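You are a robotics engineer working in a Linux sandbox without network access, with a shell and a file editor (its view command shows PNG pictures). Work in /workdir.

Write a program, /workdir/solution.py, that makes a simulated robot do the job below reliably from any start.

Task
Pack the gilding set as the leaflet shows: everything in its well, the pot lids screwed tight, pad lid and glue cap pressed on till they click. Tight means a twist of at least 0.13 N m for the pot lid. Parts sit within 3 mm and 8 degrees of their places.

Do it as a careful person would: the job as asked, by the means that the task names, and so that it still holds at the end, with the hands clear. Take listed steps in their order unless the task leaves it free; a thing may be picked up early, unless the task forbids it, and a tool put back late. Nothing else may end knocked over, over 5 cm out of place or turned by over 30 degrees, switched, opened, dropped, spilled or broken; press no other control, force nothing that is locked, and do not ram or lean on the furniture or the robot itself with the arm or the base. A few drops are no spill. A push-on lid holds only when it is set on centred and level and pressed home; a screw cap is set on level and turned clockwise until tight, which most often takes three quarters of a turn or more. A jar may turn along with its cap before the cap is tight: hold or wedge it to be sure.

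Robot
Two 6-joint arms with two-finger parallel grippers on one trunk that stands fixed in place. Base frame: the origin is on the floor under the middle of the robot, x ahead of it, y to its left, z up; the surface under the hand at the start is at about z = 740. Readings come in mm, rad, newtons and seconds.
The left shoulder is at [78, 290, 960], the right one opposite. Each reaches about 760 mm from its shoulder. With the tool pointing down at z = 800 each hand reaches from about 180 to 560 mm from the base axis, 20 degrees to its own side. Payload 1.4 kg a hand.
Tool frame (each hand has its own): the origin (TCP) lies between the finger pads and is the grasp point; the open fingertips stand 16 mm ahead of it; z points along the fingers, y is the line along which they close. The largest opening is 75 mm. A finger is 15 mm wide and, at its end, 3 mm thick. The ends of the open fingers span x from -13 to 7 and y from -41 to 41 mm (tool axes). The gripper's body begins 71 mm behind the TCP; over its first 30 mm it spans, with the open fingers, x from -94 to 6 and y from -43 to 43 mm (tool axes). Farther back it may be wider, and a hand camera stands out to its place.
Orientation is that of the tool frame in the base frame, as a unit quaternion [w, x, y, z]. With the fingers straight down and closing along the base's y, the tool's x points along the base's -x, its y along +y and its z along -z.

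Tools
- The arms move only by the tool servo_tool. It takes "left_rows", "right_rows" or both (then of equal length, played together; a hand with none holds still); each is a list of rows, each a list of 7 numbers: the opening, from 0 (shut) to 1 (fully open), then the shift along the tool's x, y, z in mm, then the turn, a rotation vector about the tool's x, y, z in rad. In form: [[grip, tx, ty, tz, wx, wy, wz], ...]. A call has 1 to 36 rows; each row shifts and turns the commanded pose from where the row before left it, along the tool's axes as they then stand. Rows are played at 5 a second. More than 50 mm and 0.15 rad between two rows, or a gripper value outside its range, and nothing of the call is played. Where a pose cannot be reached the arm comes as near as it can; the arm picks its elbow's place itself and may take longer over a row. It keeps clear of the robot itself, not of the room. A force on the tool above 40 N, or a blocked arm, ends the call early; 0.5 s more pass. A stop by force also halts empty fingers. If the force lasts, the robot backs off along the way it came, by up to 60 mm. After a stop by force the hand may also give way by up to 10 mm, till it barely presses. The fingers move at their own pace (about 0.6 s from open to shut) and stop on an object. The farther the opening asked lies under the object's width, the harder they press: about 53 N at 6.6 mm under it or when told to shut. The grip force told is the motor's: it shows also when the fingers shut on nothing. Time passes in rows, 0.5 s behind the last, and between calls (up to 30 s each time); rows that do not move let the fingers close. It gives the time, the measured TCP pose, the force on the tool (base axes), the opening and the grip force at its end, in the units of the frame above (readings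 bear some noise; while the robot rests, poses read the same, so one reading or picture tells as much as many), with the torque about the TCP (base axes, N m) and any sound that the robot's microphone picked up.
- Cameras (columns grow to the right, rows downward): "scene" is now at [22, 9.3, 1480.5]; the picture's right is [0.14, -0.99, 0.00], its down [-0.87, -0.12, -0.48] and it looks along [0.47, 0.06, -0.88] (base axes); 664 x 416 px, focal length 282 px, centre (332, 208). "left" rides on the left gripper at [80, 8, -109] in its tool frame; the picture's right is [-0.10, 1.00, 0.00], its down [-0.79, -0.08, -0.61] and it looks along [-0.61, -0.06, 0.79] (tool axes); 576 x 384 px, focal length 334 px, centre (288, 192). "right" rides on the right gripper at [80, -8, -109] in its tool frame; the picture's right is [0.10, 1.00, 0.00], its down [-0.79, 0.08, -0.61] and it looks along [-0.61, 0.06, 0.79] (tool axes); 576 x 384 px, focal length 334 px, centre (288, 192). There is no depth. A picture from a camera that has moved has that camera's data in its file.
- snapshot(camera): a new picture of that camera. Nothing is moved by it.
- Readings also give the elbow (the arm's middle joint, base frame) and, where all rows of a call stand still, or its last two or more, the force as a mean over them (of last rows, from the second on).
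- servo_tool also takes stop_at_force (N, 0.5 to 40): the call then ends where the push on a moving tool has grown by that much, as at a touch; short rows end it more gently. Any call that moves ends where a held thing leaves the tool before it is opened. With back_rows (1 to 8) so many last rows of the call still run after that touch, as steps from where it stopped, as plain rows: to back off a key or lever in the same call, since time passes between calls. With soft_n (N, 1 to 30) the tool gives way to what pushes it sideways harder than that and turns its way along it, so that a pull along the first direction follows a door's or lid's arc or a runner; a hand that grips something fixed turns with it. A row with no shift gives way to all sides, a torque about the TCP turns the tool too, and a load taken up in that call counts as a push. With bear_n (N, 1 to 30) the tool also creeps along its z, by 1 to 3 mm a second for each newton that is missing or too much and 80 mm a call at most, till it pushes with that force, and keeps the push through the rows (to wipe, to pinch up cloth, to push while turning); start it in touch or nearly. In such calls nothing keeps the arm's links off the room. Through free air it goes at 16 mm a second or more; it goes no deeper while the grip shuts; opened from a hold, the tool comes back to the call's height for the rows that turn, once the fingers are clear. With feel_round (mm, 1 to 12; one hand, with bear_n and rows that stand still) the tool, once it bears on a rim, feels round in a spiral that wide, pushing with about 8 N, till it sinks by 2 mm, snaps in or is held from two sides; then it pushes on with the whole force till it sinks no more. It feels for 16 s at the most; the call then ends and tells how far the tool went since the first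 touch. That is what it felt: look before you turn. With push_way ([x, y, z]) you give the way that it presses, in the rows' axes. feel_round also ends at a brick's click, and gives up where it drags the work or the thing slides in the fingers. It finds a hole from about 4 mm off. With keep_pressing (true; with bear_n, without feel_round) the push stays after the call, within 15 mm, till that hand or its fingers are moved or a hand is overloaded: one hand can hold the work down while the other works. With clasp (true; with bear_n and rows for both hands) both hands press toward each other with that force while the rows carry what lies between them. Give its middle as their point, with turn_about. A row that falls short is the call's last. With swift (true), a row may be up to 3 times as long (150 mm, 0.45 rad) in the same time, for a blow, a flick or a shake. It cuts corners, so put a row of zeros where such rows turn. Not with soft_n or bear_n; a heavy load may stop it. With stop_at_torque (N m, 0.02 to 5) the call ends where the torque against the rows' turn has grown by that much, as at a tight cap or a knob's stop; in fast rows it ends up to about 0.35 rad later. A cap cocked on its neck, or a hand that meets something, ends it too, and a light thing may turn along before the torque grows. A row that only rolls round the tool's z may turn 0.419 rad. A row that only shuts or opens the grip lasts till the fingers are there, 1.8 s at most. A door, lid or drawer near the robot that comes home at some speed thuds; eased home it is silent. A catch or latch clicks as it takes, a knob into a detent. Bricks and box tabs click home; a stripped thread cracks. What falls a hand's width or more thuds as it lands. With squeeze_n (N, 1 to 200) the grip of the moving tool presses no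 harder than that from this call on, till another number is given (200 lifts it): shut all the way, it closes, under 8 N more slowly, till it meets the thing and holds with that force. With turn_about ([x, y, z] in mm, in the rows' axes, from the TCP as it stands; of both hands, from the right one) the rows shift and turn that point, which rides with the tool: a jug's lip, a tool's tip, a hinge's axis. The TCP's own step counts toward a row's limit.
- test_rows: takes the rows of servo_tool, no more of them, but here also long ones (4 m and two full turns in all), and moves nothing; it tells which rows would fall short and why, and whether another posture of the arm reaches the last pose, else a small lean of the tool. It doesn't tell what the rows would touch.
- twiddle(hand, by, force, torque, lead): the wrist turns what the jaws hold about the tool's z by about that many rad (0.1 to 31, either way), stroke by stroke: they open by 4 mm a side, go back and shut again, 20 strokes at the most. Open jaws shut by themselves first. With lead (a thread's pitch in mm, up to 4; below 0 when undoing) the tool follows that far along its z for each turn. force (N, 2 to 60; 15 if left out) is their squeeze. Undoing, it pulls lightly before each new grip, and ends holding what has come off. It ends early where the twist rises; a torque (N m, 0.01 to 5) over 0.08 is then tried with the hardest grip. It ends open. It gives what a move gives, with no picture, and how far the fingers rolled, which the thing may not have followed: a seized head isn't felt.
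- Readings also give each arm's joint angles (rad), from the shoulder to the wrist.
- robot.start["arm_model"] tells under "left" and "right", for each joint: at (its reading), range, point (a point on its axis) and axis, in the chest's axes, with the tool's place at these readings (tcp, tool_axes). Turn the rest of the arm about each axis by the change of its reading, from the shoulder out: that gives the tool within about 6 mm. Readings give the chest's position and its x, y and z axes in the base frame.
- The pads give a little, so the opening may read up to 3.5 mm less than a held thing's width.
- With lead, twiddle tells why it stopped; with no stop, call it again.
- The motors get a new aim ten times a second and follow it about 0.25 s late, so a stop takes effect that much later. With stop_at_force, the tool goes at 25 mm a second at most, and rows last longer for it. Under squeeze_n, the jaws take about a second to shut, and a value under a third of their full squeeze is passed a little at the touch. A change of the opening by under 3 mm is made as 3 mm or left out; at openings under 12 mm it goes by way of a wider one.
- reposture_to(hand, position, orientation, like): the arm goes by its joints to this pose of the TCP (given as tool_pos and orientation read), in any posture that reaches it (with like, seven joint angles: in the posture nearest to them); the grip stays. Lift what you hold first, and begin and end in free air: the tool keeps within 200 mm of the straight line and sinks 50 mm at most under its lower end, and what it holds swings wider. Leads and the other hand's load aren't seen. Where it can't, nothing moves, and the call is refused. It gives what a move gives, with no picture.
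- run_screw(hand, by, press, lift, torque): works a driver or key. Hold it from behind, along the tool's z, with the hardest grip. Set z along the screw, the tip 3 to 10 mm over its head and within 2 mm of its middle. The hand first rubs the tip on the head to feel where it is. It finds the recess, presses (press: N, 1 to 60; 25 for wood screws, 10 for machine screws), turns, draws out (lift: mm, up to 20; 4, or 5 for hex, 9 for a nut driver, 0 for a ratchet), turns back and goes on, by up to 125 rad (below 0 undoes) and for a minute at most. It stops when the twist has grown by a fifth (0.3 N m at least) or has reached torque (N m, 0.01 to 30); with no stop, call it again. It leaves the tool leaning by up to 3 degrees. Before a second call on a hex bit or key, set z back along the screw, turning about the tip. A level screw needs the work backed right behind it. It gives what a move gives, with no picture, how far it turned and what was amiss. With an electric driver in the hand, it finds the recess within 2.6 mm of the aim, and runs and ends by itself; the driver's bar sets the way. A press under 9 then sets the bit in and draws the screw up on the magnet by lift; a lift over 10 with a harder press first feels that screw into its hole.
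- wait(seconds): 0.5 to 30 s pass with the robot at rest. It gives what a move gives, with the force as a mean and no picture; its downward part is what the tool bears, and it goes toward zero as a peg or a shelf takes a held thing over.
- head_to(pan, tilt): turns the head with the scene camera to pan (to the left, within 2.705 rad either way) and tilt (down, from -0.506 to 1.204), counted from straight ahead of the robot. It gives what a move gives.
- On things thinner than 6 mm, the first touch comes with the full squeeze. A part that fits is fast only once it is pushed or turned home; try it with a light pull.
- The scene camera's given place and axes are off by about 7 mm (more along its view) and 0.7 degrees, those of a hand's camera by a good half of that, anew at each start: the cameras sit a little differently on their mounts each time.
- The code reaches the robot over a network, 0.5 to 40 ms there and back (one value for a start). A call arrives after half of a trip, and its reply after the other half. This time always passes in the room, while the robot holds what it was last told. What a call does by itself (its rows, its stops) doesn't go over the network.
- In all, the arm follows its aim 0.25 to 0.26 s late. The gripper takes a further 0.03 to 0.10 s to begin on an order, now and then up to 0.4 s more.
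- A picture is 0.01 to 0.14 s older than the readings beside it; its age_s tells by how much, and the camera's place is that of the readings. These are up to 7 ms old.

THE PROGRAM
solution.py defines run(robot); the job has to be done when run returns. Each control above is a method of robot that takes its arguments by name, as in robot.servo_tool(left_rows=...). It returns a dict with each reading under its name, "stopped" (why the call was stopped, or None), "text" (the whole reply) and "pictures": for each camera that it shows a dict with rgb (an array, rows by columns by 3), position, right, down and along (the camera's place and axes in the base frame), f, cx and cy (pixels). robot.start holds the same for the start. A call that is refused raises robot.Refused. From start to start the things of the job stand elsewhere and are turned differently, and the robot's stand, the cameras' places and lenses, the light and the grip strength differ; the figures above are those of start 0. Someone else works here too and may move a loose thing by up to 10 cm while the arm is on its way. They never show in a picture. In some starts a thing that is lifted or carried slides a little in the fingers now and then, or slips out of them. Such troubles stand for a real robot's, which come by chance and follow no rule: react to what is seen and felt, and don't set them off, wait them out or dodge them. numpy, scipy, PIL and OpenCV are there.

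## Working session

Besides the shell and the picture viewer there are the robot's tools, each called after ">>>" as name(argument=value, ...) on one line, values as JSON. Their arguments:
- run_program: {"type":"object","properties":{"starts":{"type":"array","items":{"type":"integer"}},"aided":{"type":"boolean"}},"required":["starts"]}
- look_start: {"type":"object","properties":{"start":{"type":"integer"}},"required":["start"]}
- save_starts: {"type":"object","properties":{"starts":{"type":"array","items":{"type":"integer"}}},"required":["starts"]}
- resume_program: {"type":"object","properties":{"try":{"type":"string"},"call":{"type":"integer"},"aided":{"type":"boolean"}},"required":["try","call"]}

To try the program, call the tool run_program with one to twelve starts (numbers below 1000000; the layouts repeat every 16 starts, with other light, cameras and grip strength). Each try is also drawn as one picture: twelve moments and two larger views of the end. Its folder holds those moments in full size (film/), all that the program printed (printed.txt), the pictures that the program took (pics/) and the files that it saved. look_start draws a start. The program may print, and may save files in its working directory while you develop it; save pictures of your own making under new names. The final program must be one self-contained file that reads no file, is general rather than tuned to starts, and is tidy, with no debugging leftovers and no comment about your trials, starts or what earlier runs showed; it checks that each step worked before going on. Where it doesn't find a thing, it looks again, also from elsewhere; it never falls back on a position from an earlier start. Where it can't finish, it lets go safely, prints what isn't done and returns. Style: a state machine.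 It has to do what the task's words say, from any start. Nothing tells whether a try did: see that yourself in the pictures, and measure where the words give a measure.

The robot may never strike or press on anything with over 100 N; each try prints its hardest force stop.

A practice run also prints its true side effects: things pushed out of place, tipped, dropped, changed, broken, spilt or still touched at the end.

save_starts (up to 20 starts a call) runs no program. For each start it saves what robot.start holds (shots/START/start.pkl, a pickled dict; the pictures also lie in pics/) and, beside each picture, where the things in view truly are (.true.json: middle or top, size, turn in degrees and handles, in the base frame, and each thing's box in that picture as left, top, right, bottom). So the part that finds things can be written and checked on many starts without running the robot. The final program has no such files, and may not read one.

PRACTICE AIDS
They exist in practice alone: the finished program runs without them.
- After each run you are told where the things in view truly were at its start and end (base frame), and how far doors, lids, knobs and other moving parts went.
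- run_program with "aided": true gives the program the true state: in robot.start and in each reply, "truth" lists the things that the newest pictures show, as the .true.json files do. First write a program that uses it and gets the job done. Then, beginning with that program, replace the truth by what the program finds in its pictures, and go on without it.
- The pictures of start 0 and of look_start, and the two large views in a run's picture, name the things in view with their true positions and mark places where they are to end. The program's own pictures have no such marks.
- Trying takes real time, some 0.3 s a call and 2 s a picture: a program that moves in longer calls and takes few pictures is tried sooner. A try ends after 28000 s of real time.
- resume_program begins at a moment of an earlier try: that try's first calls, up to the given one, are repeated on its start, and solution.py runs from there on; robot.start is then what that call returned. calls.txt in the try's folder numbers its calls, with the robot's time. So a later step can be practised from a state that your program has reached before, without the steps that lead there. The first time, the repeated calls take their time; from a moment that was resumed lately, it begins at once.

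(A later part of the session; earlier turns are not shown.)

```bash
cd /workdir; cat src/p6_planning.py src/p7_bench.py
```

```text
# ---------------------------------------------------------------------------------------------------- planning

YAWS = spin(2, np.arange(24) * np.pi / 12)
PITCHES = np.radians([0] + [sign * angle for sign in (-1, 1) for angle in (10, 20, 30, 38, 45, 52, 60, 68, 80, 90, 100, 115, 128, 138)])
REACH_IN, LET_GO = 15.0, 7.0  # how much wider than a part the fingers open
TRANSFER_COST, MAKESHIFT_COST = 2.5, 4.0
SKEW, SKEW_OPENING = np.radians(25), 6.0
STROKE_STEP = np.radians(10)


def pad_depth(kind):
    """How far along the tool's z a part is held."""
    return 13.0 if kind.name == "cap" else 11.0


def grip_pose(kind, pitch, height):
    """The tool in a part's frame, closing along y, with the lowest corner of its fingertips at a height."""
    depth = pad_depth(kind)
    return shift(z=height + (16 - depth) * np.cos(pitch) + 6 * abs(np.sin(pitch))) @ spin(1, pitch) @ FINGERS_DOWN @ shift(z=-depth)


def lengthwise_grips(kind):
    """Makeshift grips on the two ends of a sponge or the cap."""
    turns = {"sponge": spin(2, np.pi / 2) @ spin(1, PITCHES),
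             "cap": spin(0, np.pi * np.array([0.5, 0.5, -0.5, -0.5])) @ spin(1, np.radians([0, 7.5, 0, 7.5]))}
    return shift(*kind.middle) @ turns.get(kind.name, np.zeros((0, 4, 4))) @ FINGERS_DOWN @ shift(z=-13)


def squared_up(part):
    """A round part's pose, turned about its axis till its x is level; any other part's pose as it is."""
    if part.kind.symmetry != ROUND or lean(part.pose) < 0.1:
        return part.pose
    axis = part.pose[:3, 2]
    level = unit(np.cross(UP, axis))
    return frame(np.array([level, np.cross(axis, level), axis]).T, part.pose[:3, 3])


@dataclass
class Transfer:
    """One carry: the arm, its pose in the part's frame, its opening on the part and before, and where the part is put."""
    arm: Arm
    grasp: np.ndarray
    width: float
    opening: float
    target: np.ndarray
    final: bool


class Planner:
    """Finds the cheapest chain of carries that takes a part to its goal, setting it down between them if need be."""

    def __init__(self, arms, room, heights, part, random, whim):
        self.arms, self.room, self.part, self.random, self.whim = arms, room, part, random, whim
        self.heights, self.roomy = heights, widened(heights, 6)
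        kind = part.kind
        self.lying = lean(part.pose) > 1
        self.alike = YAWS[::24 // kind.symmetry]
        styles = list(itertools.product(quarter_turns(kind), kind.grip_heights,
                                        PITCHES if self.lying else PITCHES[abs(PITCHES) < 1.2]))
        ends = lengthwise_grips(kind)
        self.grips = np.array([*(face @ grip_pose(kind, pitch, height) for face, height, pitch in styles), *ends])
        self.makeshift = np.arange(len(self.grips)) >= len(styles)
        self.widths = np.where(self.makeshift, kind.size.max(), kind.width)
        self.grip_costs = np.array([0.4 * kind.grip_heights.index(height) for _, height, _ in styles] + [MAKESHIFT_COST] * len(ends))

    def costs(self, places, spare, least=0.5):
        """What it costs to hold the part, by place, turn that looks the same, arm and grip; endless where it can't be."""
        poses = places[:, None, None] @ self.alike[:, None] @ self.grips
        costs = np.empty((len(self.arms),) + poses.shape[:3])
        for width in set(self.widths):
            costs[..., self.widths == width] = self.pose_costs(poses[:, :, self.widths == width], width + spare, least)
        return np.moveaxis(costs + self.whim * self.random.random(costs.shape), 0, 2)

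    def pose_costs(self, poses, opening, least):
        points = hand_points(opening)
        clear = (poses[..., 2, 2] < -0.3) & (abs(poses[..., 2, 1]) < 0.6)
        clear[clear] = clearance(self.heights, poses[clear], points) > least
        chosen = poses[clear]
        costs = np.full((len(self.arms),) + clear.shape, np.inf)
        if len(chosen):
            common = ((np.arccos(np.minimum(-chosen[:, 2, 2], 1)) / 0.7) ** 2 + 3 * chosen[:, 2, 1] ** 2
                      + 1.5 * ramp(clearance(self.roomy, chosen, points), least, least - 4))
            for index, arm in enumerate(self.arms):
                margin = np.minimum(arm.margin(chosen), arm.margin(raised(chosen, 60)))
                unseen = clearance(self.heights, chosen, np.linspace((0, 0, 11), arm.mount[:3, 3], 24)[3:]) < 3
                costs[index][clear] = np.where(margin > 1, common + 1.5 * ramp(margin, 3.5, 1) + 4 * unseen, np.inf)
        return costs

    def rests(self):
        """Poses in which the part can be set down on the board: standing, or lying as it does now."""
        kind, around = self.part.kind, widened(self.heights, 44)
        spots = [place_of(self.room.board, (u, v, 0)) for v in (-120, -85, -20, 45, 110) for u in np.arange(-330, 331, 30)]
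        spots = [spot for spot in spots if around[tuple(cells(spot))] <= BOARD_TOP]
        wishes = itertools.product((350, 430), (-260, -170, -60, 40, 140, 250))
        chosen = {int(np.argmin([norm(spot[:2] - wish) for spot in spots])) for wish in wishes if spots}
        postures = list(YAWS[:24 // kind.symmetry])
        if self.lying:
            side = max(spin(0, np.pi / 2) @ YAWS[::6], key=lambda pose: pose[2, :3] @ self.part.pose[2, :3])
            postures += list(YAWS @ resting(kind, side @ shift(*-kind.middle)))
        return np.array([upright(*spots[index], heading(self.room.tray)) @ posture for index in chosen for posture in postures])

    def plan(self, goal):
        """The first carry of the cheapest chain, or None.  Makeshift grips, the askew ones too, serve only to reach a rest."""
        part, places = self.part, goal[None]
        starts = np.array([shift(*part.middle) @ spin(2, skew) @ shift(*-part.middle) @ part.pose for skew in (0, SKEW, -SKEW)])
        picks = np.concatenate([self.costs(starts[:1], REACH_IN), self.costs(starts[1:], REACH_IN + SKEW_OPENING) + MAKESHIFT_COST])
        picks += self.grip_costs
        puts = np.where(self.makeshift, np.inf, 1.5 * self.costs(places, LET_GO, 0.3))
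        direct, by_rest = puts.min((0, 1)), np.full(puts.shape[2:], np.inf)
        rests = self.rests() if (picks[0] + direct).min() >= picks.min() + direct.min() + TRANSFER_COST else ()
        if len(rests):
            at_rests = self.costs(rests, REACH_IN)
            for _ in range(3):
                onward = (at_rests + np.minimum(direct, by_rest) + self.grip_costs).min((1, 2, 3), keepdims=True)
                by_rest = (at_rests + onward + TRANSFER_COST).min((0, 1))
            places, puts = np.concatenate([places, rests]), np.concatenate([puts, at_rests + onward + TRANSFER_COST])
        totals = picks + np.array([np.minimum(direct, by_rest), by_rest, by_rest])[:, None]
        if not np.isfinite(totals.min()):
            return None
        start, first, arm, grip = np.unravel_index(totals.argmin(), totals.shape)
        puts[0] += np.inf if start else 0
        place, last = np.unravel_index(puts[..., arm, grip].argmin(), puts.shape[:2])
        return Transfer(self.arms[arm], inv(part.pose) @ starts[start] @ self.alike[first] @ self.grips[grip],
                        self.widths[grip], self.widths[grip] + REACH_IN + (SKEW_OPENING if start else 0),
                        places[place] @ self.alike[last] @ inv(self.alike[first]), place == 0)


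def plan_strokes(arms, heights, lid, random, whim):
    """The arm, and its poses from the start to the end of the best clockwise stroke about a lid, or None."""
    kind, best = KINDS["lid"], None
    turns = np.arange(40, -40, -1) * STROKE_STEP
    for arm, pitch in itertools.product(arms, np.radians([0, -10, -20, -30, -38])):
        poses = lid @ spin(2, turns) @ grip_pose(kind, pitch, 4.5)
        good = (arm.margin(poses) > 1.3) & (clearance(heights, poses, hand_points(kind.width + 12)) > 0.5)
        good[1:] &= abs(np.diff(arm.joints(poses), axis=0)).max(1) < 0.6
        for fine, run in itertools.groupby(range(len(turns)), good.__getitem__):
            run = list(run)
            rating = min(len(run), 16) + 6 * pitch + 0.02 * len(run) + 2 * whim * random.random()
            if fine and len(run) > 3 and (best is None or rating > best[0]):
                spare = max(len(run) - 16, 0) // 2
                best = rating, arm, poses[run[spare:spare + 16]]
    return best and best[1:]


# ------------------------------------------------------------------------------------------------- the bench

TALLEST_PART = 66.0


class Bench:
    """What is known of the room and the parts, and the ways of looking at them."""

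    def __init__(self, robot):
        self.robot = robot
        self.arms = [Arm(robot, hand) for hand in SIDES]
        self.unparked = list(self.arms)
        self.room = None
        self.parts = []
        self.random = np.random.default_rng(0)

    def heights(self, but=()):
        """The height map of the room and the parts; while parts are unknown, they may be anywhere."""
        if self.room is None:
            return np.full(MAP_SHAPE, BOARD_TOP + TALLEST_PART, np.float32)
        heights = self.room.heights.copy()
        for part in self.parts:
            if part not in but:
                pile(heights, part.corners, part.corners[:, 2].max(), 1.5)
        return heights

    def blind_heights(self):
        return np.maximum(self.heights(), BOARD_TOP + TALLEST_PART)

    def use(self, arm):
        """Makes room for one arm, or for none, by parking the others."""
        for other in [other for other in self.unparked if other is not arm]:
            other.travel(shift(270, 480 * other.side, 1000) @ FINGERS_DOWN, self.heights())
            self.unparked.remove(other)
        self.unparked = [arm] if arm else []
        return arm

    def approach(self, arm, pose, opening):
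        """Takes the empty hand to a pose, if it can at a height that clears any part wherever it may be."""
        self.use(arm).grip = opening
        arm.travel(pose, self.heights() if arm.way(pose, self.blind_heights()) is None else self.blind_heights())

    def find_room(self, pan, tilt):
        """Looks for the tray and the leaflet with the head's camera."""
        self.use(None)
        self.robot.head_to(pan=pan, tilt=tilt)
        picture = self.robot.snapshot(camera="scene")["pictures"]["scene"]
        view = View(picture, camera_pose(picture))
        seen = find_tray(view)
        if seen is None:
            return False
        tray = upright(*seen[:2, 3], TRAY_TOP, heading(seen))
        leaflet = find_leaflet(View(picture, tray @ inv(seen) @ view.pose, white_balance(view)), tray)
        self.room = Room(tray, leaflet)
        return leaflet is not None

    def place_camera(self, arm, view, outline, reaches, spread, enough):
        """Corrects a view's pose by the fixed edges in it; tells whether enough of them were found."""
        tray = self.room.tray
        outline = in_sight(outline, tray, view, self.parts)
        fit = fit_pose([view], tray, lambda *_: outline, reaches, spread, pivot=place_of(inv(tray), arm.pose[:3, 3]))
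        if fit.share < 0.6 or fit.count < enough:
            return False
        view.pose = tray @ inv(fit.pose) @ view.pose
        return True

    def calibrate(self, arm):
        """Measures the hand camera's mount, its colours and the arm's errors; returns the views of the tray."""
        heights = self.blind_heights() + 15
        poses = np.zeros((0, 4, 4))
        for distance in (255, 290, 330, 370):
            if len(poses) < 150:
                poses = np.concatenate([poses, *(arm.viewpoints(place_of(self.room.tray, (u, v, 0)), distance, heights + 10, 0.2)
                                                 for u in (-70, 0, 70) for v in (-20, 30))])
        self.use(arm)
        joints = arm.joints(poses)
        order = [np.argmin(norm(joints - joints.mean(0), axis=1))]
        arm.travel(poses[order[0]], heights)
        shots = []
        for opening in (25, 50, FULL_OPENING):
            arm.set_grip(opening)
            shots.append((arm.snapshot(), arm.opening))
        arm.mount = measure_mount(arm.side, shots)
        arm.balance = white_balance(arm.view_of(shots[-1][0]))
        views = []
        while len(views) < 9 and len(order) < 15:
            arm.travel(poses[order[-1]], heights)
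            view, rough = arm.look(), len(views) < 4
            if rough:
                view.pose = aim_at_tray(view, self.room.tray)
            reaches, spread = ((16, 10, 6, 3, 2, 1.5), [15] * 3 + [0.05] * 3) if rough else ((10, 6, 3, 2, 1.5), [3] * 3 + [0.01] * 3)
            if self.place_camera(arm, view, TRAY_OUTLINE, reaches, spread, 120):
                arm.errors.learn(arm.reported, arm.play, view.pose @ inv(arm.mount))
                views.append(view)
            order.append(np.argmax(norm((joints[:, None] - joints[order]) * [2, 2, 2, 1, 1, 0.6], axis=2).min(1)))
        return views

    def label_colours(self, views):
        """The colour of the label at each pot's well."""
        labels = apply(self.room.tray, [(u + along, LABEL_ROW, 0) for u in POT_WELLS for along in (-7, 0, 7)])
        votes = np.array([sum(sample(view.maps[colour] * view.open, view.project(labels)) for view in views).reshape(4, 3).sum(1)
                          for colour in POT_COLOURS])
        order = max(itertools.permutations(range(4)), key=lambda order: votes[order, range(4)].sum())
        return [POT_COLOURS[index] for index in order]

    def look(self, arm, with_board=True):
        """A new view from a hand, its pose and the arm's corrected by the tray and the board."""
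        view = arm.look()
        outline = TRAY_OUTLINE
        if with_board:
            outline = Outline.join([outline, board_outline(place_of(inv(self.room.tray), view.pose[:3, 3]))])
        view.placed = self.place_camera(arm, view, outline, (12, 6, 3, 2, 1.5), [2] * 3 + [0.007] * 3, 25 if with_board else 50)
        if view.placed:
            arm.drift = gap(arm.errors.true_pose(arm.reported, arm.play), view.pose @ inv(arm.mount))
        return view

    def missing_kinds(self, parts):
        return [kind for name, kind in KINDS.items() if sum(part.kind is kind for part in parts) < COUNTS[name]]

    def survey(self, arm, points, most, on_tray):
        """Looks at some points of the table from several sides and returns the parts that it sights there anew."""
        heights = self.blind_heights()
        low, high = points.min(0) - [230, 170, 0], points.max(0) + [40, 170, 0]
        x, y, z, yaw, pitch, bank = self.random.uniform([*low[:2], 840, -2.6, -0.6, -0.3], [*high[:2], 1010, 2.6, 0.6, 0.3], (5000, 6)).T
        poses = spin(2, yaw) @ spin(1, pitch) @ spin(0, bank) @ FINGERS_DOWN
        poses[:, :3, 3] = np.column_stack([x, y, z])
        poses = self.use(arm).usable(poses, heights)
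        coverage, need, sightings = arm.coverage(poses, points), np.ones(len(points)), []
        arm.set_grip(0)
        for _ in range(most if len(poses) else 0):
            best = np.argmax(coverage @ need)
            need *= 1 - 0.7 * coverage[best]
            arm.travel(poses[best], heights)
            known = self.parts + [sighting for sighting in sort_out(sightings, self.parts) if sighting.rating > CERTAIN]
            sightings += spot_parts(self.room, self.look(arm), self.missing_kinds(known), known,
                                    lambda spot: on_tray or self.room.ground(spot) < TRAY_TOP)
            if not self.missing_kinds(self.parts + [sighting for sighting in sort_out(sightings, self.parts) if sighting.rating > CERTAIN]):
                break
        return sightings

    def table_points(self, arm):
        """Points over the half of the table that is on an arm's side."""
        points = np.array([place_of(self.room.board, (-arm.side * u, v, 0)) for u in range(-20, 500, 30) for v in range(-215, 260, 30)])
        return np.array([point for point in points if self.room.in_the_open(point, point + 500 * UP)])

    def go_and_see(self, part, slant, avoid=(), along=None):
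        """Looks at a part from close by, at a slant, from a side not yet tried and along an axis if one is given."""
        heights, choices = self.heights(), []
        for arm, distance in itertools.product(self.arms, (185, 250)):
            poses = arm.viewpoints(part.middle, distance, heights, 0.25)
            eyes = (poses @ arm.mount)[:, :3, 3]
            ways = unit(eyes - part.middle)
            sight_lines = np.linspace(part.middle + 45 * ways, eyes, 20, axis=1)
            costs = (3 * abs(np.arccos(ways[:, 2]) - slant) + abs(poses[:, 2, 1]) + (distance > 200) + 0.4 * (arm not in self.unparked)
                     + 2 * (clearance(widened(heights, 10), np.eye(4), sight_lines) < 12) + abs(part.middle[1] - 300 * arm.side) / 400
                     + sum(2.5 * ramp(ways @ way, 0.55, 1) for way in avoid))
            if along is not None:
                costs += 3 * (1 - abs(ways @ along))
            choices += zip(costs, itertools.repeat(arm), poses)
        if not choices:
            raise Mishap(f"the {part.kind.name} can't be looked at")
        _, arm, pose = min(choices, key=lambda choice: choice[0])
        self.approach(arm, pose, FULL_OPENING)
        return self.look(arm)

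    def others(self, part, within=np.inf):
        """The other parts round one, without that on which it sits."""
        return [other for other in self.parts if 12 < norm((other.middle - part.middle)[:2]) < within]

    def follow_part(self, view, part, reach, freedom, pose=None):
        """Fits a known part to a new view, starting from its own pose or a given one."""
        part = part if pose is None else Part(part.kind, pose)
        floor = TRAY_TOP if self.room.ground(part.middle) == TRAY_TOP else 0
        starts = [part.pose] + [shift(*offset) @ part.pose for offset in circle(0.6 * reach, corners=4 if reach > 3 else 0)]
        return max((sight(view, part.kind, pose, freedom, min(reach, 4), self.others(part, 160), floor) for pose in starts),
                   key=lambda sighting: sighting.evidence)

    def find_again(self, view, part):
        """The best sighting of a part near its known place, or else anywhere in the view."""
        others = self.others(part)
        sightings = [weighed(self.room, self.follow_part(view, part, 6, freedom_of(part), part.pose @ turn))
                     for turn in quarter_turns(part.kind)]
        sightings += spot_parts(self.room, view, [part.kind], others, lambda spot: norm(spot - part.middle) < 170)
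        sightings = [sighting for sighting in sightings if all(norm(sighting.middle - other.middle) > 20 for other in others)]
        if not sightings:
            return None
        best = max(sightings, key=lambda sighting: sighting.evidence)
        loose = weighed(self.room, self.follow_part(view, best, 3, LOOSE)) if best.rating < CERTAIN else best
        best = max(best, loose, key=lambda sighting: sighting.evidence)
        return best if best.rating > PLAUSIBLE else None

    def locate(self, part):
        """Looks at a part from close by, from up to three sides, and tells whether it is there."""
        tried, best, best_view = [], None, None
        for _ in range(3):
            view = self.go_and_see(part, 0.6, tried)
            tried.append(view.way_from(part.middle))
            seen = self.find_again(view, part)
            if seen and (best is None or seen.rating > best.rating):
                best, best_view, part.pose = seen, view, seen.pose
            if best and best.rating > CLEAR and norm(view.project(part.middle) - view.centre) < 190:
                break
        if best and best.freedom != STIFF:
            self.triangulate(part, best_view)
        if best and part.kind.name == "cap" and lean(part.pose) > 1:
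            self.find_mouth(part)
        return best is not None

    def triangulate(self, part, view):
        """Betters the pose of a part that does not rest level by a look from another side."""
        views = [view, self.go_and_see(part, 0.7, [view.way_from(part.middle)])]
        seen = self.follow_part(views[1], part, 6, SLOPING)
        if seen.rating > PLAUSIBLE:
            first, second = (np.eye(3) - 0.96 * np.outer(*[view.way_from(part.middle)] * 2) for view in views)
            start = shift(*np.linalg.solve(first + second, second @ (seen.middle - part.middle))) @ part.pose
            first, second = (self.follow_part(view, part, 2, AT_HEIGHT, start) for view in views)
            part.pose = nudged(first.pose, gap(first.pose, second.pose) * second.evidence / (first.evidence + second.evidence))

    def find_mouth(self, cap):
        """Looks at the ends of the lying cap, and turns its pose so that the hollow end is its underside."""
        end_over_end, tried, hollow = shift(z=cap.kind.size[2]) @ spin(0, np.pi), [], 0.0
        while len(tried) < (2 if abs(hollow) > 0.15 else 4):
            view = self.go_and_see(cap, 0.95, tried, cap.pose[:3, 2])
            tried.append(view.way_from(cap.middle))
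            seen, facing = self.follow_part(view, cap, 4, freedom_of(cap)), tried[-1] @ cap.pose[:3, 2]
            if seen.rating > PLAUSIBLE:
                hollow -= facing * hollowness(view, seen.pose @ end_over_end if facing > 0 else seen.pose)
        if hollow < 0:
            cap.pose = cap.pose @ end_over_end

    def keep_in_sight(self, arm, part, reach):
        """Corrects a part's pose from where the hand is; tells whether it is still there, as far as can be seen."""
        view = self.look(arm)
        seen = self.follow_part(view, part, reach, STIFF)
        if seen.rating > PLAUSIBLE - 0.1:
            part.pose = seen.pose
            return True
        sight_line = np.linspace(part.middle, view.pose[:3, 3], 40)[4:]
        return sample(view.open, view.project(part.middle)) < 0.5 or clearance(self.room.heights, np.eye(4), sight_line) < 3

    def adopt(self, sightings):
        """Takes new sightings among the known parts; the doubtful ones only after a closer look."""
        found = sort_out(sightings, self.parts)
        self.parts += found
        for sighting in found:
            if sighting.rating < CLEAR and not self.locate(sighting):
                self.parts.remove(sighting)

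    def find_missing(self, on_tray):
        for _ in range(3):
            sightings = []
            for arm in sorted(self.arms, key=lambda arm: arm not in self.unparked):
                if self.missing_kinds(self.parts + [seen for seen in sort_out(sightings, self.parts) if seen.rating > CERTAIN]):
                    sightings += self.survey(arm, self.table_points(arm), 7, on_tray)
            self.adopt(sightings)

    def find_near(self, point):
        points = np.vstack([circle(radius, BOARD_TOP, 10) + point * [1, 1, 0] for radius in (15, 50, 85, 115)])
        arm = max(self.arms, key=lambda arm: arm.side * point[1])
        self.adopt(self.survey(arm, points, 4, True))

    def sits_at(self, view, part, goal):
        """Whether a view shows a part at its goal, in any turn that looks the same; None if it does not show it."""
        kind = part.kind
        goal = min(goal @ YAWS[::24 // kind.symmetry], key=lambda pose: norm(gap(pose, part.pose)[3:]))
        there, *turned_round = (self.follow_part(view, part, 1.5, STIFF, goal @ turn) for turn in quarter_turns(kind))
        elsewhere = max((self.follow_part(view, part, 3, LOOSE, pose) for pose in (part.pose, raised(goal, 5), raised(goal, 11))),
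                        key=lambda seen: seen.evidence)
        astray = norm(elsewhere.middle - place_of(goal, kind.middle)) > 4 or lean(elsewhere.pose) > 0.12
        rivals = [seen for seen in turned_round if seen.evidence > 1.05 * there.evidence]
        rivals += [elsewhere] if astray and elsewhere.evidence > 1.35 * there.evidence else []
        best = max(rivals or [there], key=lambda seen: seen.evidence)
        if best.rating < PLAUSIBLE - (0.1 if best is there else 0):
            return None
        part.pose = goal if best is there else best.pose
        return best is there

    def confirm(self, view, part, goal):
        """Whether a part is at its goal, or None; if the given view does not say so, it is looked at from other sides."""
        tried, verdicts = [], [self.sits_at(view, part, goal)]
        while not verdicts[-1] and len(verdicts) < 4 and verdicts.count(False) < 2:
            tried.append(view.way_from(part.middle))
            view = self.go_and_see(part, 0.7, tried)
            verdicts.append(self.sits_at(view, part, goal))
        return verdicts[-1] or (False if verdicts.count(False) > 1 else None)
```

```bash
cd /workdir; cat src/p8_handling.py
```

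```text
# ---------------------------------------------------------------------------------------------------- handling

DIP_TILT = np.radians(9)
TIGHT = 0.2  # N m as read: the 0.13 that is asked for and the joints' friction


def seated_in_fingers(kind, held):
    """A part's pose in the tool frame, once the shut fingers have centred it and squared it up."""
    across, pinch = held[1, :3], place_of(inv(held), (0, 0, pad_depth(kind)))
    if kind.symmetry == ROUND and abs(across[2]) < 0.7:
        across, pinch = across * [1, 1, 0], pinch * UP
    else:
        across = np.sign(across) * (abs(across) == abs(across).max())
        pinch = np.where(across, kind.middle, pinch)
    turn = np.cross(held[:3, :3] @ unit(across), [0, 1, 0])
    centred = nudged(held @ shift(*pinch), np.append([0, -place_of(held, pinch)[1], 0], turn))
    return centred @ shift(*-pinch)


class Hold:
    """A part in an arm's fingers."""

    def __init__(self, bench, arm, part, width):
        self.bench, self.arm, self.part, self.kind, self.width = bench, arm, part, part.kind, width
        if part.kind.name == "sponge":
            self.kind = sponge_kind(**{"width" if width == part.kind.width else "length": arm.opening})
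        self.held = seated_in_fingers(part.kind, inv(arm.pose) @ part.pose)
        self.origin = self.pose

    @property
    def pose(self):
        return self.arm.pose @ self.held

    @property
    def load(self):
        return apply(self.held, self.kind.body.corners)

    def tool_for(self, pose):
        return pose @ inv(self.held)

    def watch(self, leeway=1.0):
        """Takes a picture, and from it corrects the arm's pose and the part's place in the fingers.

        A picture tells little of the part's distance, so that changes only when the part is seen to have slid.
        """
        arm, kind = self.arm, self.kind
        self.part.pose = self.pose
        view = self.bench.look(arm)
        guess = self.part.pose = self.pose
        (x, y, z), ray = arm.pose[:3, :3].T, view.way_from(self.part.middle)

        def fit(start, reaches, ways, twist):
            shifts, turns = np.array([0.3 * y, *ways]), np.array([0.004 * x, twist * y, 0.006 * z])
            return fit_pose([view], start, kind.outline, reaches, block_diag(shifts.T @ shifts, turns.T @ turns), guess, kind.middle)

        best = fit(guess, (3 * leeway, 2, 1.5), [0.6 * leeway * np.cross(y, ray), 0.07 * leeway * ray], 0.008 * leeway)
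        usual = USUAL_SHARE.get(kind.name, 0.85)
        moved = norm(place_of(best.pose, kind.middle) - self.part.middle) > 0.9 * leeway
        if moved or best.share < 0.9 * usual:
            down, grip = y * y[2] - UP, arm.pose @ shift(z=pad_depth(kind))
            starts = [shift(*way) @ grip @ spin(1, turn) @ inv(grip) @ guess
                      for way in (0 * x, 4 * down, 8 * down, -4 * down, 4 * x, -4 * x) for turn in (0, -0.2, 0.2)]
            slid = max((fit(start, (8, 4, 2, 1.5), [4 * down, x, z], 0.15) for start in starts), key=lambda fit: fit.count)
            if slid.count > (1 if moved else 1.4) * best.count and slid.share > 0.85 * usual:
                best = slid
        self.held = inv(arm.pose) @ best.pose
        self.part.pose = best.pose
        return best

    def carry(self, target, heights, least):
        """Takes the part to some height over a pose."""
        arm = self.arm
        arm.travel(arm.hover(self.tool_for(target), heights, self.load, least), heights, self.load, pace=28)

    def line_up(self, target, steps):
        """Lowers the part to some heights over a pose in turn, looking at it before and after each."""
        for height in steps:
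            self.watch()
            self.arm.move(self.tool_for(raised(target, height)), pace=9)
        self.watch()
        self.arm.settle(self.tool_for(raised(target, steps[-1])), 1.2)
        self.arm.note_lag()

    def push(self, stages, point=(0, 0, 0), pace=4.0, **options):
        """Goes through (pose of the part, force) stages; the force acts at a point of the part."""
        self.arm.push([(self.tool_for(pose), wrench(force)) for pose, force in stages], place_of(self.held, point), pace, **options)

    def wiggle(self, pose, down, sideways):
        """Bears down on the part while pushing it round to all sides."""
        self.push([(pose, force) for force in [*circle(sideways, -down, 12), *circle(sideways, -down, 12)[:1], -down * UP]], pace=6)

    def height_over(self, pose):
        return place_of(self.pose, self.kind.middle)[2] - place_of(pose, self.kind.middle)[2]

    def dip(self, rim, toward, back, height, tilt):
        """The part's pose with its foot's edge `toward` some side lowest, set back from its place in the well's rim."""
        edge = self.edge(toward)
        return rim @ shift(*edge - back * toward + height * UP) @ from_vector([0, 0, 0, *tilt * np.cross(UP, toward)]) @ shift(*-edge)

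    def edge(self, toward):
        return toward * self.kind.width / 2 if self.kind.symmetry == ROUND else np.sign(toward) * self.kind.size / 2

    def best_corner(self, rim, heights, whim):
        """The side of the well toward which the part and the hand have the most room to lean."""
        points = np.vstack([hand_points(self.arm.opening), apply(self.held, self.kind.body.corners[self.kind.body.corners[:, 2] > 20])])

        def rating(toward):
            poses = self.tool_for(np.array([self.dip(rim, toward, back, height, DIP_TILT) for back, height in ((3, 30), (3, -4), (0, -4))]))
            room = sum(min(clearance(widened(heights, margin), poses, points).min(), 2) for margin in (0, 4))
            return room + 4 * min(self.arm.margin(poses).min(), 2) - poses[1, 2, 2] + whim * self.bench.random.random()

        sides = circle(1, corners=8)
        return max(sides if self.kind.symmetry == ROUND else sides[1::2], key=rating)

    def insert(self, goal, heights, whim):
        """Dips a corner of the part into its well, slides it home, rights it and lowers it; tells whether it went in."""
        depth = TRAY_TOP - goal[2, 3]
        rim = raised(goal, depth)
        toward = self.best_corner(rim, heights, whim)
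        edge, along = self.edge(toward), rim[:3, :3] @ toward
        self.line_up(self.dip(rim, toward, 3, 0, DIP_TILT), (10, 2.5))
        for sink in (4, 6.5, 9):
            self.push([(self.dip(rim, toward, 3, -sink, DIP_TILT), -0.7 * UP)], edge)
            if place_of(self.pose, edge)[2] < TRAY_TOP - 1.8:
                break
        self.push([(self.dip(rim, toward, 0, -4, DIP_TILT), 1.2 * along + aside * np.cross(UP, along) - 0.7 * UP)
                   for aside in (0, 0.6, -0.6, 0)], edge)
        self.push([(goal, 0.8 * along - UP)], edge, pace=3)
        self.push([(goal, -3 * UP)])
        for sideways in (1.2, 2.2):
            if self.height_over(goal) > 1.5:
                self.wiggle(goal, 2.0, sideways)
        return self.height_over(goal) < min(0.5 * depth, 4.5)

    def set_on(self, goal, rim, sunk):
        """Sets a lid level on a neck that stands `rim` higher than its goal; tells whether it sank to within `sunk`."""
        self.line_up(goal, (rim + 9, rim + 2.5))
        self.push([(raised(goal, rim - 3), -0.3 * UP)])
        for sideways in (0.5, 1.0, 1.5, 2.2):
            self.wiggle(raised(goal, sunk), 0.7, sideways)
            if self.height_over(goal) < sunk:
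                break
        self.push([(raised(goal, sunk / 2), -2.5 * UP)])
        return self.height_over(goal) < sunk

    def let_go(self, heights):
        """Eases off, opens as far as there is room, and lifts the hand clear."""
        arm = self.arm
        self.push([(self.pose, -0.4 * UP)], self.kind.middle, pace=8)
        self.part.pose = self.pose
        openings = self.width + np.arange(REACH_IN, LET_GO - 1, -2)
        room = [min(clearance(widened(heights, 2), arm.pose, hand_points(opening)), 0) for opening in openings]
        arm.set_grip(openings[np.argmax(room)])
        arm.rise(self.bench.heights(), 50)

    def set_down(self, target):
        heights = self.bench.heights(but=[self.part])
        self.arm.rise(heights, 5, self.load)
        self.carry(target, heights, 20)
        self.line_up(target, (4,))
        self.push([(target, -1.5 * UP)], self.kind.middle)
        self.let_go(heights)


def stroke(bench, arm, poses, centre, squeeze):
    """Grips a lid from just above, turns it till it resists, and opens; tells the steps turned and whether it resisted."""
    opening = arm.grip
    bench.look(arm)
    arm.settle(raised(poses[0], 14), 2.5)
    arm.move(poses[0], pace=8)
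    arm.settle(poses[0], 1.3)
    arm.note_lag()
    arm.set_grip(0, squeeze)
    if abs(arm.opening - KINDS["lid"].width + 1.5) > 3:
        raise Mishap("the lid is not between the fingers")
    steps, resists = 0, False
    while steps < len(poses) - 1 and not resists:
        piece = poses[steps + 1:steps + 4]
        arm.push([(pose, wrench(-2 * UP)) for pose in piece], place_of(inv(poses[0]), centre), pace=12)
        resists = arm.torque[2] > TIGHT
        steps += 0 if resists else len(piece)
    arm.push([(arm.pose, NO_PUSH)])
    arm.set_grip(opening)
    return steps, resists
```

```bash
cd /workdir; cat src/p9_job.py; cat dev/rec.py
```

```text
# ----------------------------------------------------------------------------------------------------- the job

WELL_DEPTH = 12.0
MOST_CARRIES = 12


class State(enum.Enum):
    """The states of the job; each is run by the method of the same name, which returns the next one."""
    FIND_ROOM = enum.auto()
    CALIBRATE = enum.auto()
    SURVEY = enum.auto()
    CHOOSE = enum.auto()
    SEARCH = enum.auto()
    INSPECT = enum.auto()
    PICK = enum.auto()
    SET_DOWN = enum.auto()
    INSERT = enum.auto()
    COVER = enum.auto()
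    SCREW = enum.auto()
    PRESS = enum.auto()
    CHECK = enum.auto()
    RECOVER = enum.auto()
    REVIEW = enum.auto()
    FINISH = enum.auto()
    DONE = enum.auto()


@dataclass(eq=False)
class Step:
    """A part goes into a well, or onto the part of its base step.  The height is its underside's over the tray."""
    name: str
    well: str
    height: float = -WELL_DEPTH
    turn: float = 0.0
    base: object = None
    part: Part = None
    carries: int = 0
    failures: int = 0
    turned: float = 0.0
    done: bool = False

    def __str__(self):
        return f"{self.name} onto the {self.base.name}" if self.base else f"{self.name} into its well"


def leaflet_steps(colours):
    pots = [Step(f"{colour} pot", f"pot {index}") for index, colour in enumerate(colours)]
    pad, dropper = Step("pad", "pad", -5.0), Step("dropper", "dropper")
    return [*pots,
            *(Step("lid", pot.well, pot.height + 20.5, base=pot) for pot in pots),
            pad, *(Step("sponge", f"sponge {index}", turn=np.pi / 2) for index in range(2)),
            Step("pad lid", "pad", pad.height + 9.6, base=pad),
            Step("star", "star"), Step("heart", "heart"),
            Step("brush", "brush"), dropper,
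            Step("cap", "dropper", dropper.height + 42.0, base=dropper)]


class Job:
    """The state machine."""

    def __init__(self, robot):
        self.robot = robot
        self.bench = Bench(robot)
        self.steps = []
        self.step = None
        self.transfer = None
        self.hold = None
        self.mishaps = 0

    def run(self, state=State.FIND_ROOM):
        while state is not State.DONE:
            try:
                state = getattr(self, state.name.lower())()
            except Exception as trouble:  # whatever went wrong, the hand has to be made safe
                print(f"{state.name}: {trouble}")
                self.mishaps += 1
                state = State.DONE if state is State.FINISH else State.RECOVER if self.mishaps < 40 else State.FINISH
        for step in self.steps:
            if not step.done:
                print(f"Not done: {step}")

    def goal(self, step):
        return self.bench.room.tray @ shift(*WELLS[step.well][0], step.height) @ spin(2, step.turn)

    def work_heights(self):
        """The height map without the step's part, and with its base only up to where the part sits."""
        step = self.step
        heights = self.bench.heights(but=[step.part, step.base and step.base.part])
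        if step.base:
            pile(heights, step.base.part.corners, self.goal(step)[2, 3])
        return heights

    def failed(self, why):
        print(f"{self.step}: {why}")
        self.step.failures += 1
        return State.CHOOSE

    def find_room(self):
        for pan, tilt in ((0.1, 1.0), (-0.15, 0.9), (0.35, 0.9), (0.0, 1.15)):
            if self.bench.find_room(pan, tilt):
                break
        if self.bench.room is None:
            print("Not done: the tray was not found")
            return State.FINISH
        return State.CALIBRATE

    def calibrate(self):
        views = []
        for arm in self.bench.arms:
            views += self.bench.calibrate(arm)
            if len(arm.errors.samples) < 5:
                raise Mishap(f"the {arm.hand} camera does not find the tray")
        self.steps = leaflet_steps(self.bench.label_colours(views))
        return State.SURVEY

    def survey(self):
        self.bench.find_missing(False)
        return State.CHOOSE

    def choose(self):
        steps = [step for step in self.steps if not step.done and step.carries < MOST_CARRIES and (not step.base or step.base.done)]
        if not steps:
            return State.REVIEW
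        step = self.step = steps[0]
        if step.part not in self.bench.parts:
            free = [part for part in self.bench.parts if part.kind.name == step.name and all(other.part is not part for other in self.steps)]
            if not free:
                return State.SEARCH
            step.part = min(free, key=lambda part: norm(part.middle - self.goal(step)[:3, 3]))
        return State.INSPECT

    def search(self):
        """Looks for a lost part: round where it was, then all over the table."""
        step, count = self.step, len(self.bench.parts)
        step.carries += 2
        if step.part:
            self.bench.find_near(step.part.middle)
        if len(self.bench.parts) == count:
            self.bench.find_missing(True)
        step.part = None
        return State.CHOOSE

    def inspect(self):
        """Looks closely at the step's part and plans its next carry."""
        step, bench = self.step, self.bench
        step.carries += 1
        if not bench.locate(step.part):
            bench.parts.remove(step.part)
            return State.SEARCH
        offset = gap(self.goal(step), step.part.pose)
        if step.name == "lid" and norm(offset[:2]) < 4 and abs(offset[2]) < 6 and lean(step.part.pose) < 0.12:
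            return State.SCREW
        step.part.pose = squared_up(step.part)
        planner = Planner(bench.arms, bench.room, self.work_heights(), step.part, bench.random, min(0.7 * step.failures, 2))
        self.transfer = planner.plan(self.goal(step))
        return State.PICK if self.transfer else self.failed("no way to grip it")

    def pick(self):
        bench, part, arm, grasp, width = self.bench, self.step.part, self.transfer.arm, self.transfer.grasp, self.transfer.width
        bench.approach(arm, arm.hover(part.pose @ grasp, bench.heights(), least=40), self.transfer.opening)
        if not bench.keep_in_sight(arm, part, 5):
            return self.failed("it is not where it was")
        above = raised(part.pose @ grasp, max(part.corners[:, 2].max() + 4 - place_of(part.pose @ grasp, (0, 0, 16))[2], 8))
        arm.move(above)
        arm.settle(above, 2.5)
        arm.move(part.pose @ grasp, pace=10)
        if not bench.keep_in_sight(arm, part, 3):
            arm.rise(bench.heights(), 50)
            return self.failed("it is not between the fingers")
        arm.settle(part.pose @ grasp, 1.2)
        soft = part.kind.name == "sponge"
        arm.set_grip(0, 10 if soft else 25)
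        if not (0.3 * width if soft else width - 4.5) < arm.opening < width + 2:
            raise Mishap(f"the fingers read {arm.opening} mm on the {part.kind.name}")
        self.hold, self.step.turned, arm.clicked = Hold(bench, arm, part, width), 0.0, False
        arm.rise(bench.heights(but=[part]), 15, self.hold.load)
        self.hold.watch(2.5)
        if not self.transfer.final:
            return State.SET_DOWN
        return State.COVER if self.step.base else State.INSERT

    def let_go(self):
        hold, self.hold = self.hold, None
        hold.let_go(self.work_heights())

    def set_down(self):
        self.hold.set_down(self.transfer.target)
        self.hold = None
        return State.CHOOSE

    def insert(self):
        hold, goal, heights = self.hold, self.transfer.target, self.work_heights()
        hold.carry(goal, heights, 36)
        for attempt in range(3):
            if hold.insert(goal, heights, 3 * (attempt + self.step.failures)):
                self.let_go()
                return State.CHECK
            hold.push([(raised(goal, 22), np.zeros(3))], pace=8)
            hold.watch(2.5)
        raise Mishap(f"the {self.step.name} does not go in")

    def cover(self):
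        hold, goal = self.hold, self.transfer.target
        rim = self.step.base.part.corners[:, 2].max() - goal[2, 3]
        hold.carry(goal, self.bench.heights(but=[hold.part]), rim + 18)
        for _ in range(3):
            if hold.set_on(goal, rim, 5.5):
                if self.step.name != "lid":
                    return State.PRESS
                self.let_go()
                return State.SCREW
            hold.push([(raised(goal, rim + 10), np.zeros(3))], pace=8)
            hold.watch(2.5)
        raise Mishap(f"the {self.step.name} does not go on")

    def screw(self):
        """Turns the lid clockwise, stroke by stroke, till it resists and does so again from the start of a new grip."""
        bench, step, goal = self.bench, self.step, self.goal(self.step)
        plan = plan_strokes(bench.arms, self.work_heights(), goal, bench.random, min(step.failures, 3))
        if plan is None:
            return self.failed("no room to turn it")
        arm, poses = plan
        bench.use(arm).grip = KINDS["lid"].width + 12
        arm.travel(arm.hover(poses[0], bench.heights(), least=30), bench.heights())
        bench.look(arm)
        arm.move(raised(poses[0], 14))
        resisted = tight = False
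        for _ in range(4 + 70 // len(poses)):
            steps, resists = stroke(bench, arm, poses, goal[:3, 3], min(35 + 5 * step.failures, 45))
            step.turned += steps * STROKE_STEP
            resisted, tight = resists, resisted and resists and steps == 0
            if tight:
                break
            reached = np.argmin(norm(gap(poses, arm.pose)[:, 3:], axis=1))
            arm.push([(raised(pose, 16), NO_PUSH) for pose in [arm.pose, *poses[reached::-3], poses[0]]], pace=17)
            arm.pushing = False
        arm.rise(bench.heights(), 50)
        if not tight:
            return self.failed("it does not get tight")
        return State.CHECK if step.turned > np.pi or step.failures > 2 else self.failed("it jams too early")

    def press(self):
        """Presses the lid or cap straight down, harder and harder, till it clicks."""
        hold = self.hold
        start, force = hold.pose, 2.0
        while not hold.arm.clicked and force < 35 and norm(gap(start, hold.pose)[:2]) < 5:
            force += 3
            hold.push([(hold.pose, -force * UP)], pace=8, rest=2, squeeze_n=max(25, 1.7 * force))
        hold.push([(hold.pose, -less * UP) for less in np.linspace(force, 1, 8)], pace=15)
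        self.let_go()
        return State.CHECK if hold.arm.clicked else self.failed("no click")

    def verify(self, view):
        """Whether the step is done: its part must be seen in place; one that has been fastened, not elsewhere."""
        step = self.step
        verdict = self.bench.confirm(view, step.part, self.goal(step))
        step.done = step.base is not None if verdict is None else verdict
        return step.done

    def check(self):
        if self.verify(self.bench.look(self.bench.unparked[0])):
            return State.CHOOSE
        return self.failed("it does not sit in its place")

    def recover(self):
        """Puts down what is still held, opens the fingers and lifts the hand clear."""
        hold, self.hold = self.hold, None
        if self.step:
            self.step.failures += 1
        for arm in self.bench.unparked:
            arm.push([(arm.pose, NO_PUSH)], rest=4)
            if hold and arm.opening > 4 and not arm.clicked:
                hold.set_down(hold.origin)
            else:
                if hold and not arm.clicked:
                    hold.part.pose = upright(*hold.pose[:2, 3], self.bench.room.ground(hold.pose[:3, 3]))
                arm.set_grip(max(arm.grip, arm.opening + REACH_IN))
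                arm.rise(self.bench.heights(), 30)
            arm.straighten()
        return State.CHOOSE if self.steps else State.FIND_ROOM

    def review(self):
        """Looks over the tray once more, and takes up again each step whose part has left its place."""
        bench, views = self.bench, []
        covered = [step.base for step in self.steps if step.done]
        for step in (step for step in self.steps if step.done and step not in covered):
            self.step, near = step, [view for view in views if view.shows(step.part.middle, 290)]
            if not any(bench.sits_at(view, Part(step.part.kind, step.part.pose), self.goal(step)) for view in near):
                views.append(bench.go_and_see(step.part, 0.6))
                if not self.verify(views[-1]):
                    return self.failed("it has left its place")
        return State.FINISH

    def finish(self):
        self.bench.use(None)
        return State.DONE


def run(robot):
    Job(robot).run()


# ---- development recorder
import pickle, time, io, os, sys, builtins
np.set_printoptions(precision=2, suppress=True, linewidth=200)
_LOG = open("log.txt", "w"); _REC = open("rec.pkl", "wb"); _T0 = time.time()
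NAMES={'pot lid':'lid','set sponge':'sponge','felt glue pad':'pad','glue pad lid':'pad lid','new star stamp':'star','new heart stamp':'heart','stubby dusting brush':'brush','tacky glue dropper':'dropper','dropper cap':'cap',**{f'{c} flake pot':f'{c} pot' for c in('magenta','gold','blue','green')}}
G = {}
def log(*a):
    builtins.print(*a, file=_LOG); _LOG.flush()
def print(*a): log("!!", *a)
def rec(**k):
    pickle.dump(k, _REC); _REC.flush()
def fmt(v): return np.array2string(np.asarray(v) * [1, 1, 1, 57.3, 57.3, 57.3], precision=1)
def f1(v): return np.array2string(np.asarray(v), precision=1)
class Spy:
    def __init__(s, robot): s._r = robot; s.start = robot.start; s.n = 0; s.t = 0; s.truth = robot.start.get("truth"); s.last = robot.start; s.Refused = robot.Refused; s.k = 0; s.name = os.path.basename(os.getcwd())
    def __getattr__(s, name):
        f = getattr(s._r, name)
        def call(**k):
            s.n += 1
            r = f(**k); s.t = r.get("time_s", s.t)
            if name != "snapshot":
                s.last = r
                extra = [l for l in r["text"].split("\n") if not l.startswith(("time_s", "left_", "right_", "chest", "head pan", "left joints allow", "right joints allow", "truth"))]
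                if extra or r.get("stopped"): log(f"  [{s.n} {s.t}] {name}", {a: b for a, b in k.items() if "rows" not in a}, "STOP:", r.get("stopped"), "|", " / ".join(extra)[:400])
            else:
                s.truth = r.get("truth"); p = r["pictures"][k["camera"]]
                os.makedirs("p", exist_ok=True); cv2.imwrite(f"p/{s.n}.png", p["rgb"][..., ::-1])
                rec(kind="pic", n=s.n, cam=k["camera"], meta={a: b for a, b in p.items() if a != "rgb"}, truth=r.get("truth"))
            return r
        return call
def truth_of(part):
    job = G["job"]; tray = job.bench.room.tray
    c = [t for t in job.robot.truth or [] if NAMES.get(t["name"]) == part.kind.name]
    if not c: return ""
    W = tray @ inv(upright(*np.round((tray[:2, 3] - [32, 0]) / 50) * 50 + [32, 0], 768, -np.pi / 2))
    t = min(c, key=lambda t: norm(place_of(W, t["centre"]) - part.middle))
    return f"est-true {f1(part.middle - place_of(W, t['centre']))} tilt {57.3*lean(part.pose):.0f}/{t['tilt']} yaw {57.3*(heading(part.pose)-heading(W)):.0f}/{t['yaw']:.0f}"
def spy(cls, name):
    def deco(after):
        old = getattr(cls, name)
        def new(self, *a, **k):
            r = old(self, *a, **k); after(self, r, *a, **k); return r
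        setattr(cls, name, new)
    return deco
def N(): return G["job"].robot.n
@spy(Arm, "look")
def _(self, v):
    v.n = N(); rec(kind="view", n=v.n, hand=self.hand, pose=v.pose, mount=self.mount, opening=self.opening, balance=self.balance, reported=self.reported, play=self.play.copy())
@spy(Bench, "look")
def _(self, v, arm, *a, **k): rec(kind="placed", n=v.n, pose=v.pose, placed=v.placed); G["look"] = f"v{v.n}{'' if v.placed else ' unplaced'} drift {fmt(arm.drift)}"
def fit_note(tag, part, extra):
    log(f"   {tag} {part.kind.name} {G.get('look')} {extra} {truth_of(part)}"); rec(kind="fit", tag=tag, n=int(G["look"].split()[0][1:]), name=part.kind.name, pose=part.pose, width=part.kind.width)
@spy(Bench, "find_again")
def _(self, s, view, part): fit_note("again", s or part, s and f"r{s.rating:.2f} moved {norm(s.middle - part.middle):.0f}")
@spy(Bench, "triangulate")
def _(self, r, part, view): fit_note("tri", part, " ".join(f"[r{s.rating:.2f} {f1(s.middle - part.middle)} {57.3*lean(s.pose):.0f}]" for s in G["ff"][-3:]))
@spy(Bench, "keep_in_sight")
def _(self, ok, arm, part, reach): fit_note("keep", part, f"{ok} r{G['ff'][-1].rating:.2f}")
@spy(Bench, "follow_part")
def _(self, s, *a): G["ff"] = G.get("ff", [])[-3:] + [s]
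@spy(Bench, "sits_at")
def _(self, ok, view, part, goal): fit_note("sits", part, f"{ok} " + " ".join(f"[r{s.rating:.2f} e{s.evidence:.1f} {f1(s.middle - place_of(goal, s.kind.middle))} {57.3*lean(s.pose):.0f}]" for s in G["ff"]))
@spy(Bench, "adopt")
def _(self, r, s): log("   adopted", [(p.kind.name, round(float(p.rating), 2)) for p in self.parts if p in s], "missing", [k.name for k in self.missing_kinds(self.parts)])
@spy(Bench, "find_room")
def _(self, r, *a): log("room", r, self.room and self.room.tray[:3, 3]); self.room and rec(kind="room", tray=self.room.tray, leaflet=self.room.leaflet, start_truth=self.robot.start.get("truth"))
@spy(Planner, "plan")
def _(self, t, goal): log("   plan", t and f"{t.arm.hand} final {t.final} w {t.width:.0f}/{t.opening:.0f} pitch {57.3*np.arctan2(np.hypot(*t.grasp[:2,2]), -t.grasp[2,2]) * np.sign(-t.grasp[2,0]):.0f} z {t.grasp[2,3]:.0f} to {f1(t.target[:3,3])} margins {t.arm.margin(squared_up(self.part) @ t.grasp):.1f} {t.arm.margin(t.target @ t.grasp):.1f}")
_watch = Hold.watch
def _w(self, *a, **k):
    h = self.held @ shift(*self.kind.middle); f = _watch(self, *a, **k)
    fit_note("watch", Part(self.kind, self.part.pose), f"s{f.share:.2f} n{f.count:.0f} moved {fmt(gap(h, self.held @ shift(*self.kind.middle)))}"); return f
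Hold.watch = _w
@spy(Hold, "__init__")
def _(self, r, bench, arm, part, width): log("   gripped", arm.opening, "off plan", fmt(gap(inv(G["job"].transfer.grasp) @ inv(squared_up(part)) @ part.pose, self.held)))
def forces(arm):
    r = arm.robot.last; return f"F {f1(r[arm.hand + '_ft_force'])} T {np.array(r[arm.hand + '_wrist_torque'])} w {arm.opening}"
@spy(Hold, "push")
def _(self, r, stages, point=(0, 0, 0), *a, **k): log(f"     push [{N()}] {f1(stages[-1][1])} err {fmt(gap(G['job'].transfer.target @ shift(*point), self.pose @ shift(*point)))} {forces(self.arm)}")
@spy(Arm, "push")
def _(self, r, stages, *a, **k):
    if G.get("state") == "screw" and self.grip == 0: log(f"     turn [{N()}] {len(stages)} err {fmt(gap(stages[-1][0], self.pose))} {forces(self)}")
class _P(pickle.Pickler):
    def persistent_id(s, o):
        if isinstance(o, Spy): return "robot"
        if isinstance(o, Kind): return ("kind", o.name, o.width, o.size[0])
        if isinstance(o, type) and globals().get(o.__name__) is o and o.__module__ == __name__: return ("class", o.__name__)
class _U(pickle.Unpickler):
    def persistent_load(s, i):
        if i == "robot": return s.robot
        return globals()[i[1]] if i[0] == "class" else KINDS[i[1]] if i[1] != "sponge" or i[2:] in ((17,), (17, 51)) else sponge_kind(i[3] if len(i) > 3 else 51, i[2])
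def _state(name):
    old = getattr(Job, name)
    def new(self):
        G["job"] = self; G["state"] = name
        if name == "choose" and (self.robot.t > 3000 or sum(s.failures for s in self.steps) > 7): log("!! GIVING UP"); return State.FINISH
        log(f"{name.upper()} [{N()}] t{self.robot.t:.0f} real{time.time() - _T0:.0f}", self.step or "")
        os.makedirs("ck", exist_ok=True)
        with open(f"ck/{N()}_{name}.pkl", "wb") as f: _P(f).dump(self)
        try: return old(self)
        except Exception as e:
            if not isinstance(e, Mishap): import traceback; log('!! TRACE', traceback.format_exc())
            raise
    setattr(Job, name, new)
for _s in State:
    if _s is not State.DONE: _state(_s.name.lower())
def restore(robot, run, n, name):
    robot = Spy(robot); robot.n = n
    u = _U(open(f"/workdir/runs/{run}/ck/{n}_{name}.pkl", "rb")); u.robot = robot; job = G["job"] = u.load()
    job.bench.room and rec(kind="room", tray=job.bench.room.tray, leaflet=job.bench.room.leaflet)
    return job
def run(robot):
    Job(Spy(robot)).run()
```

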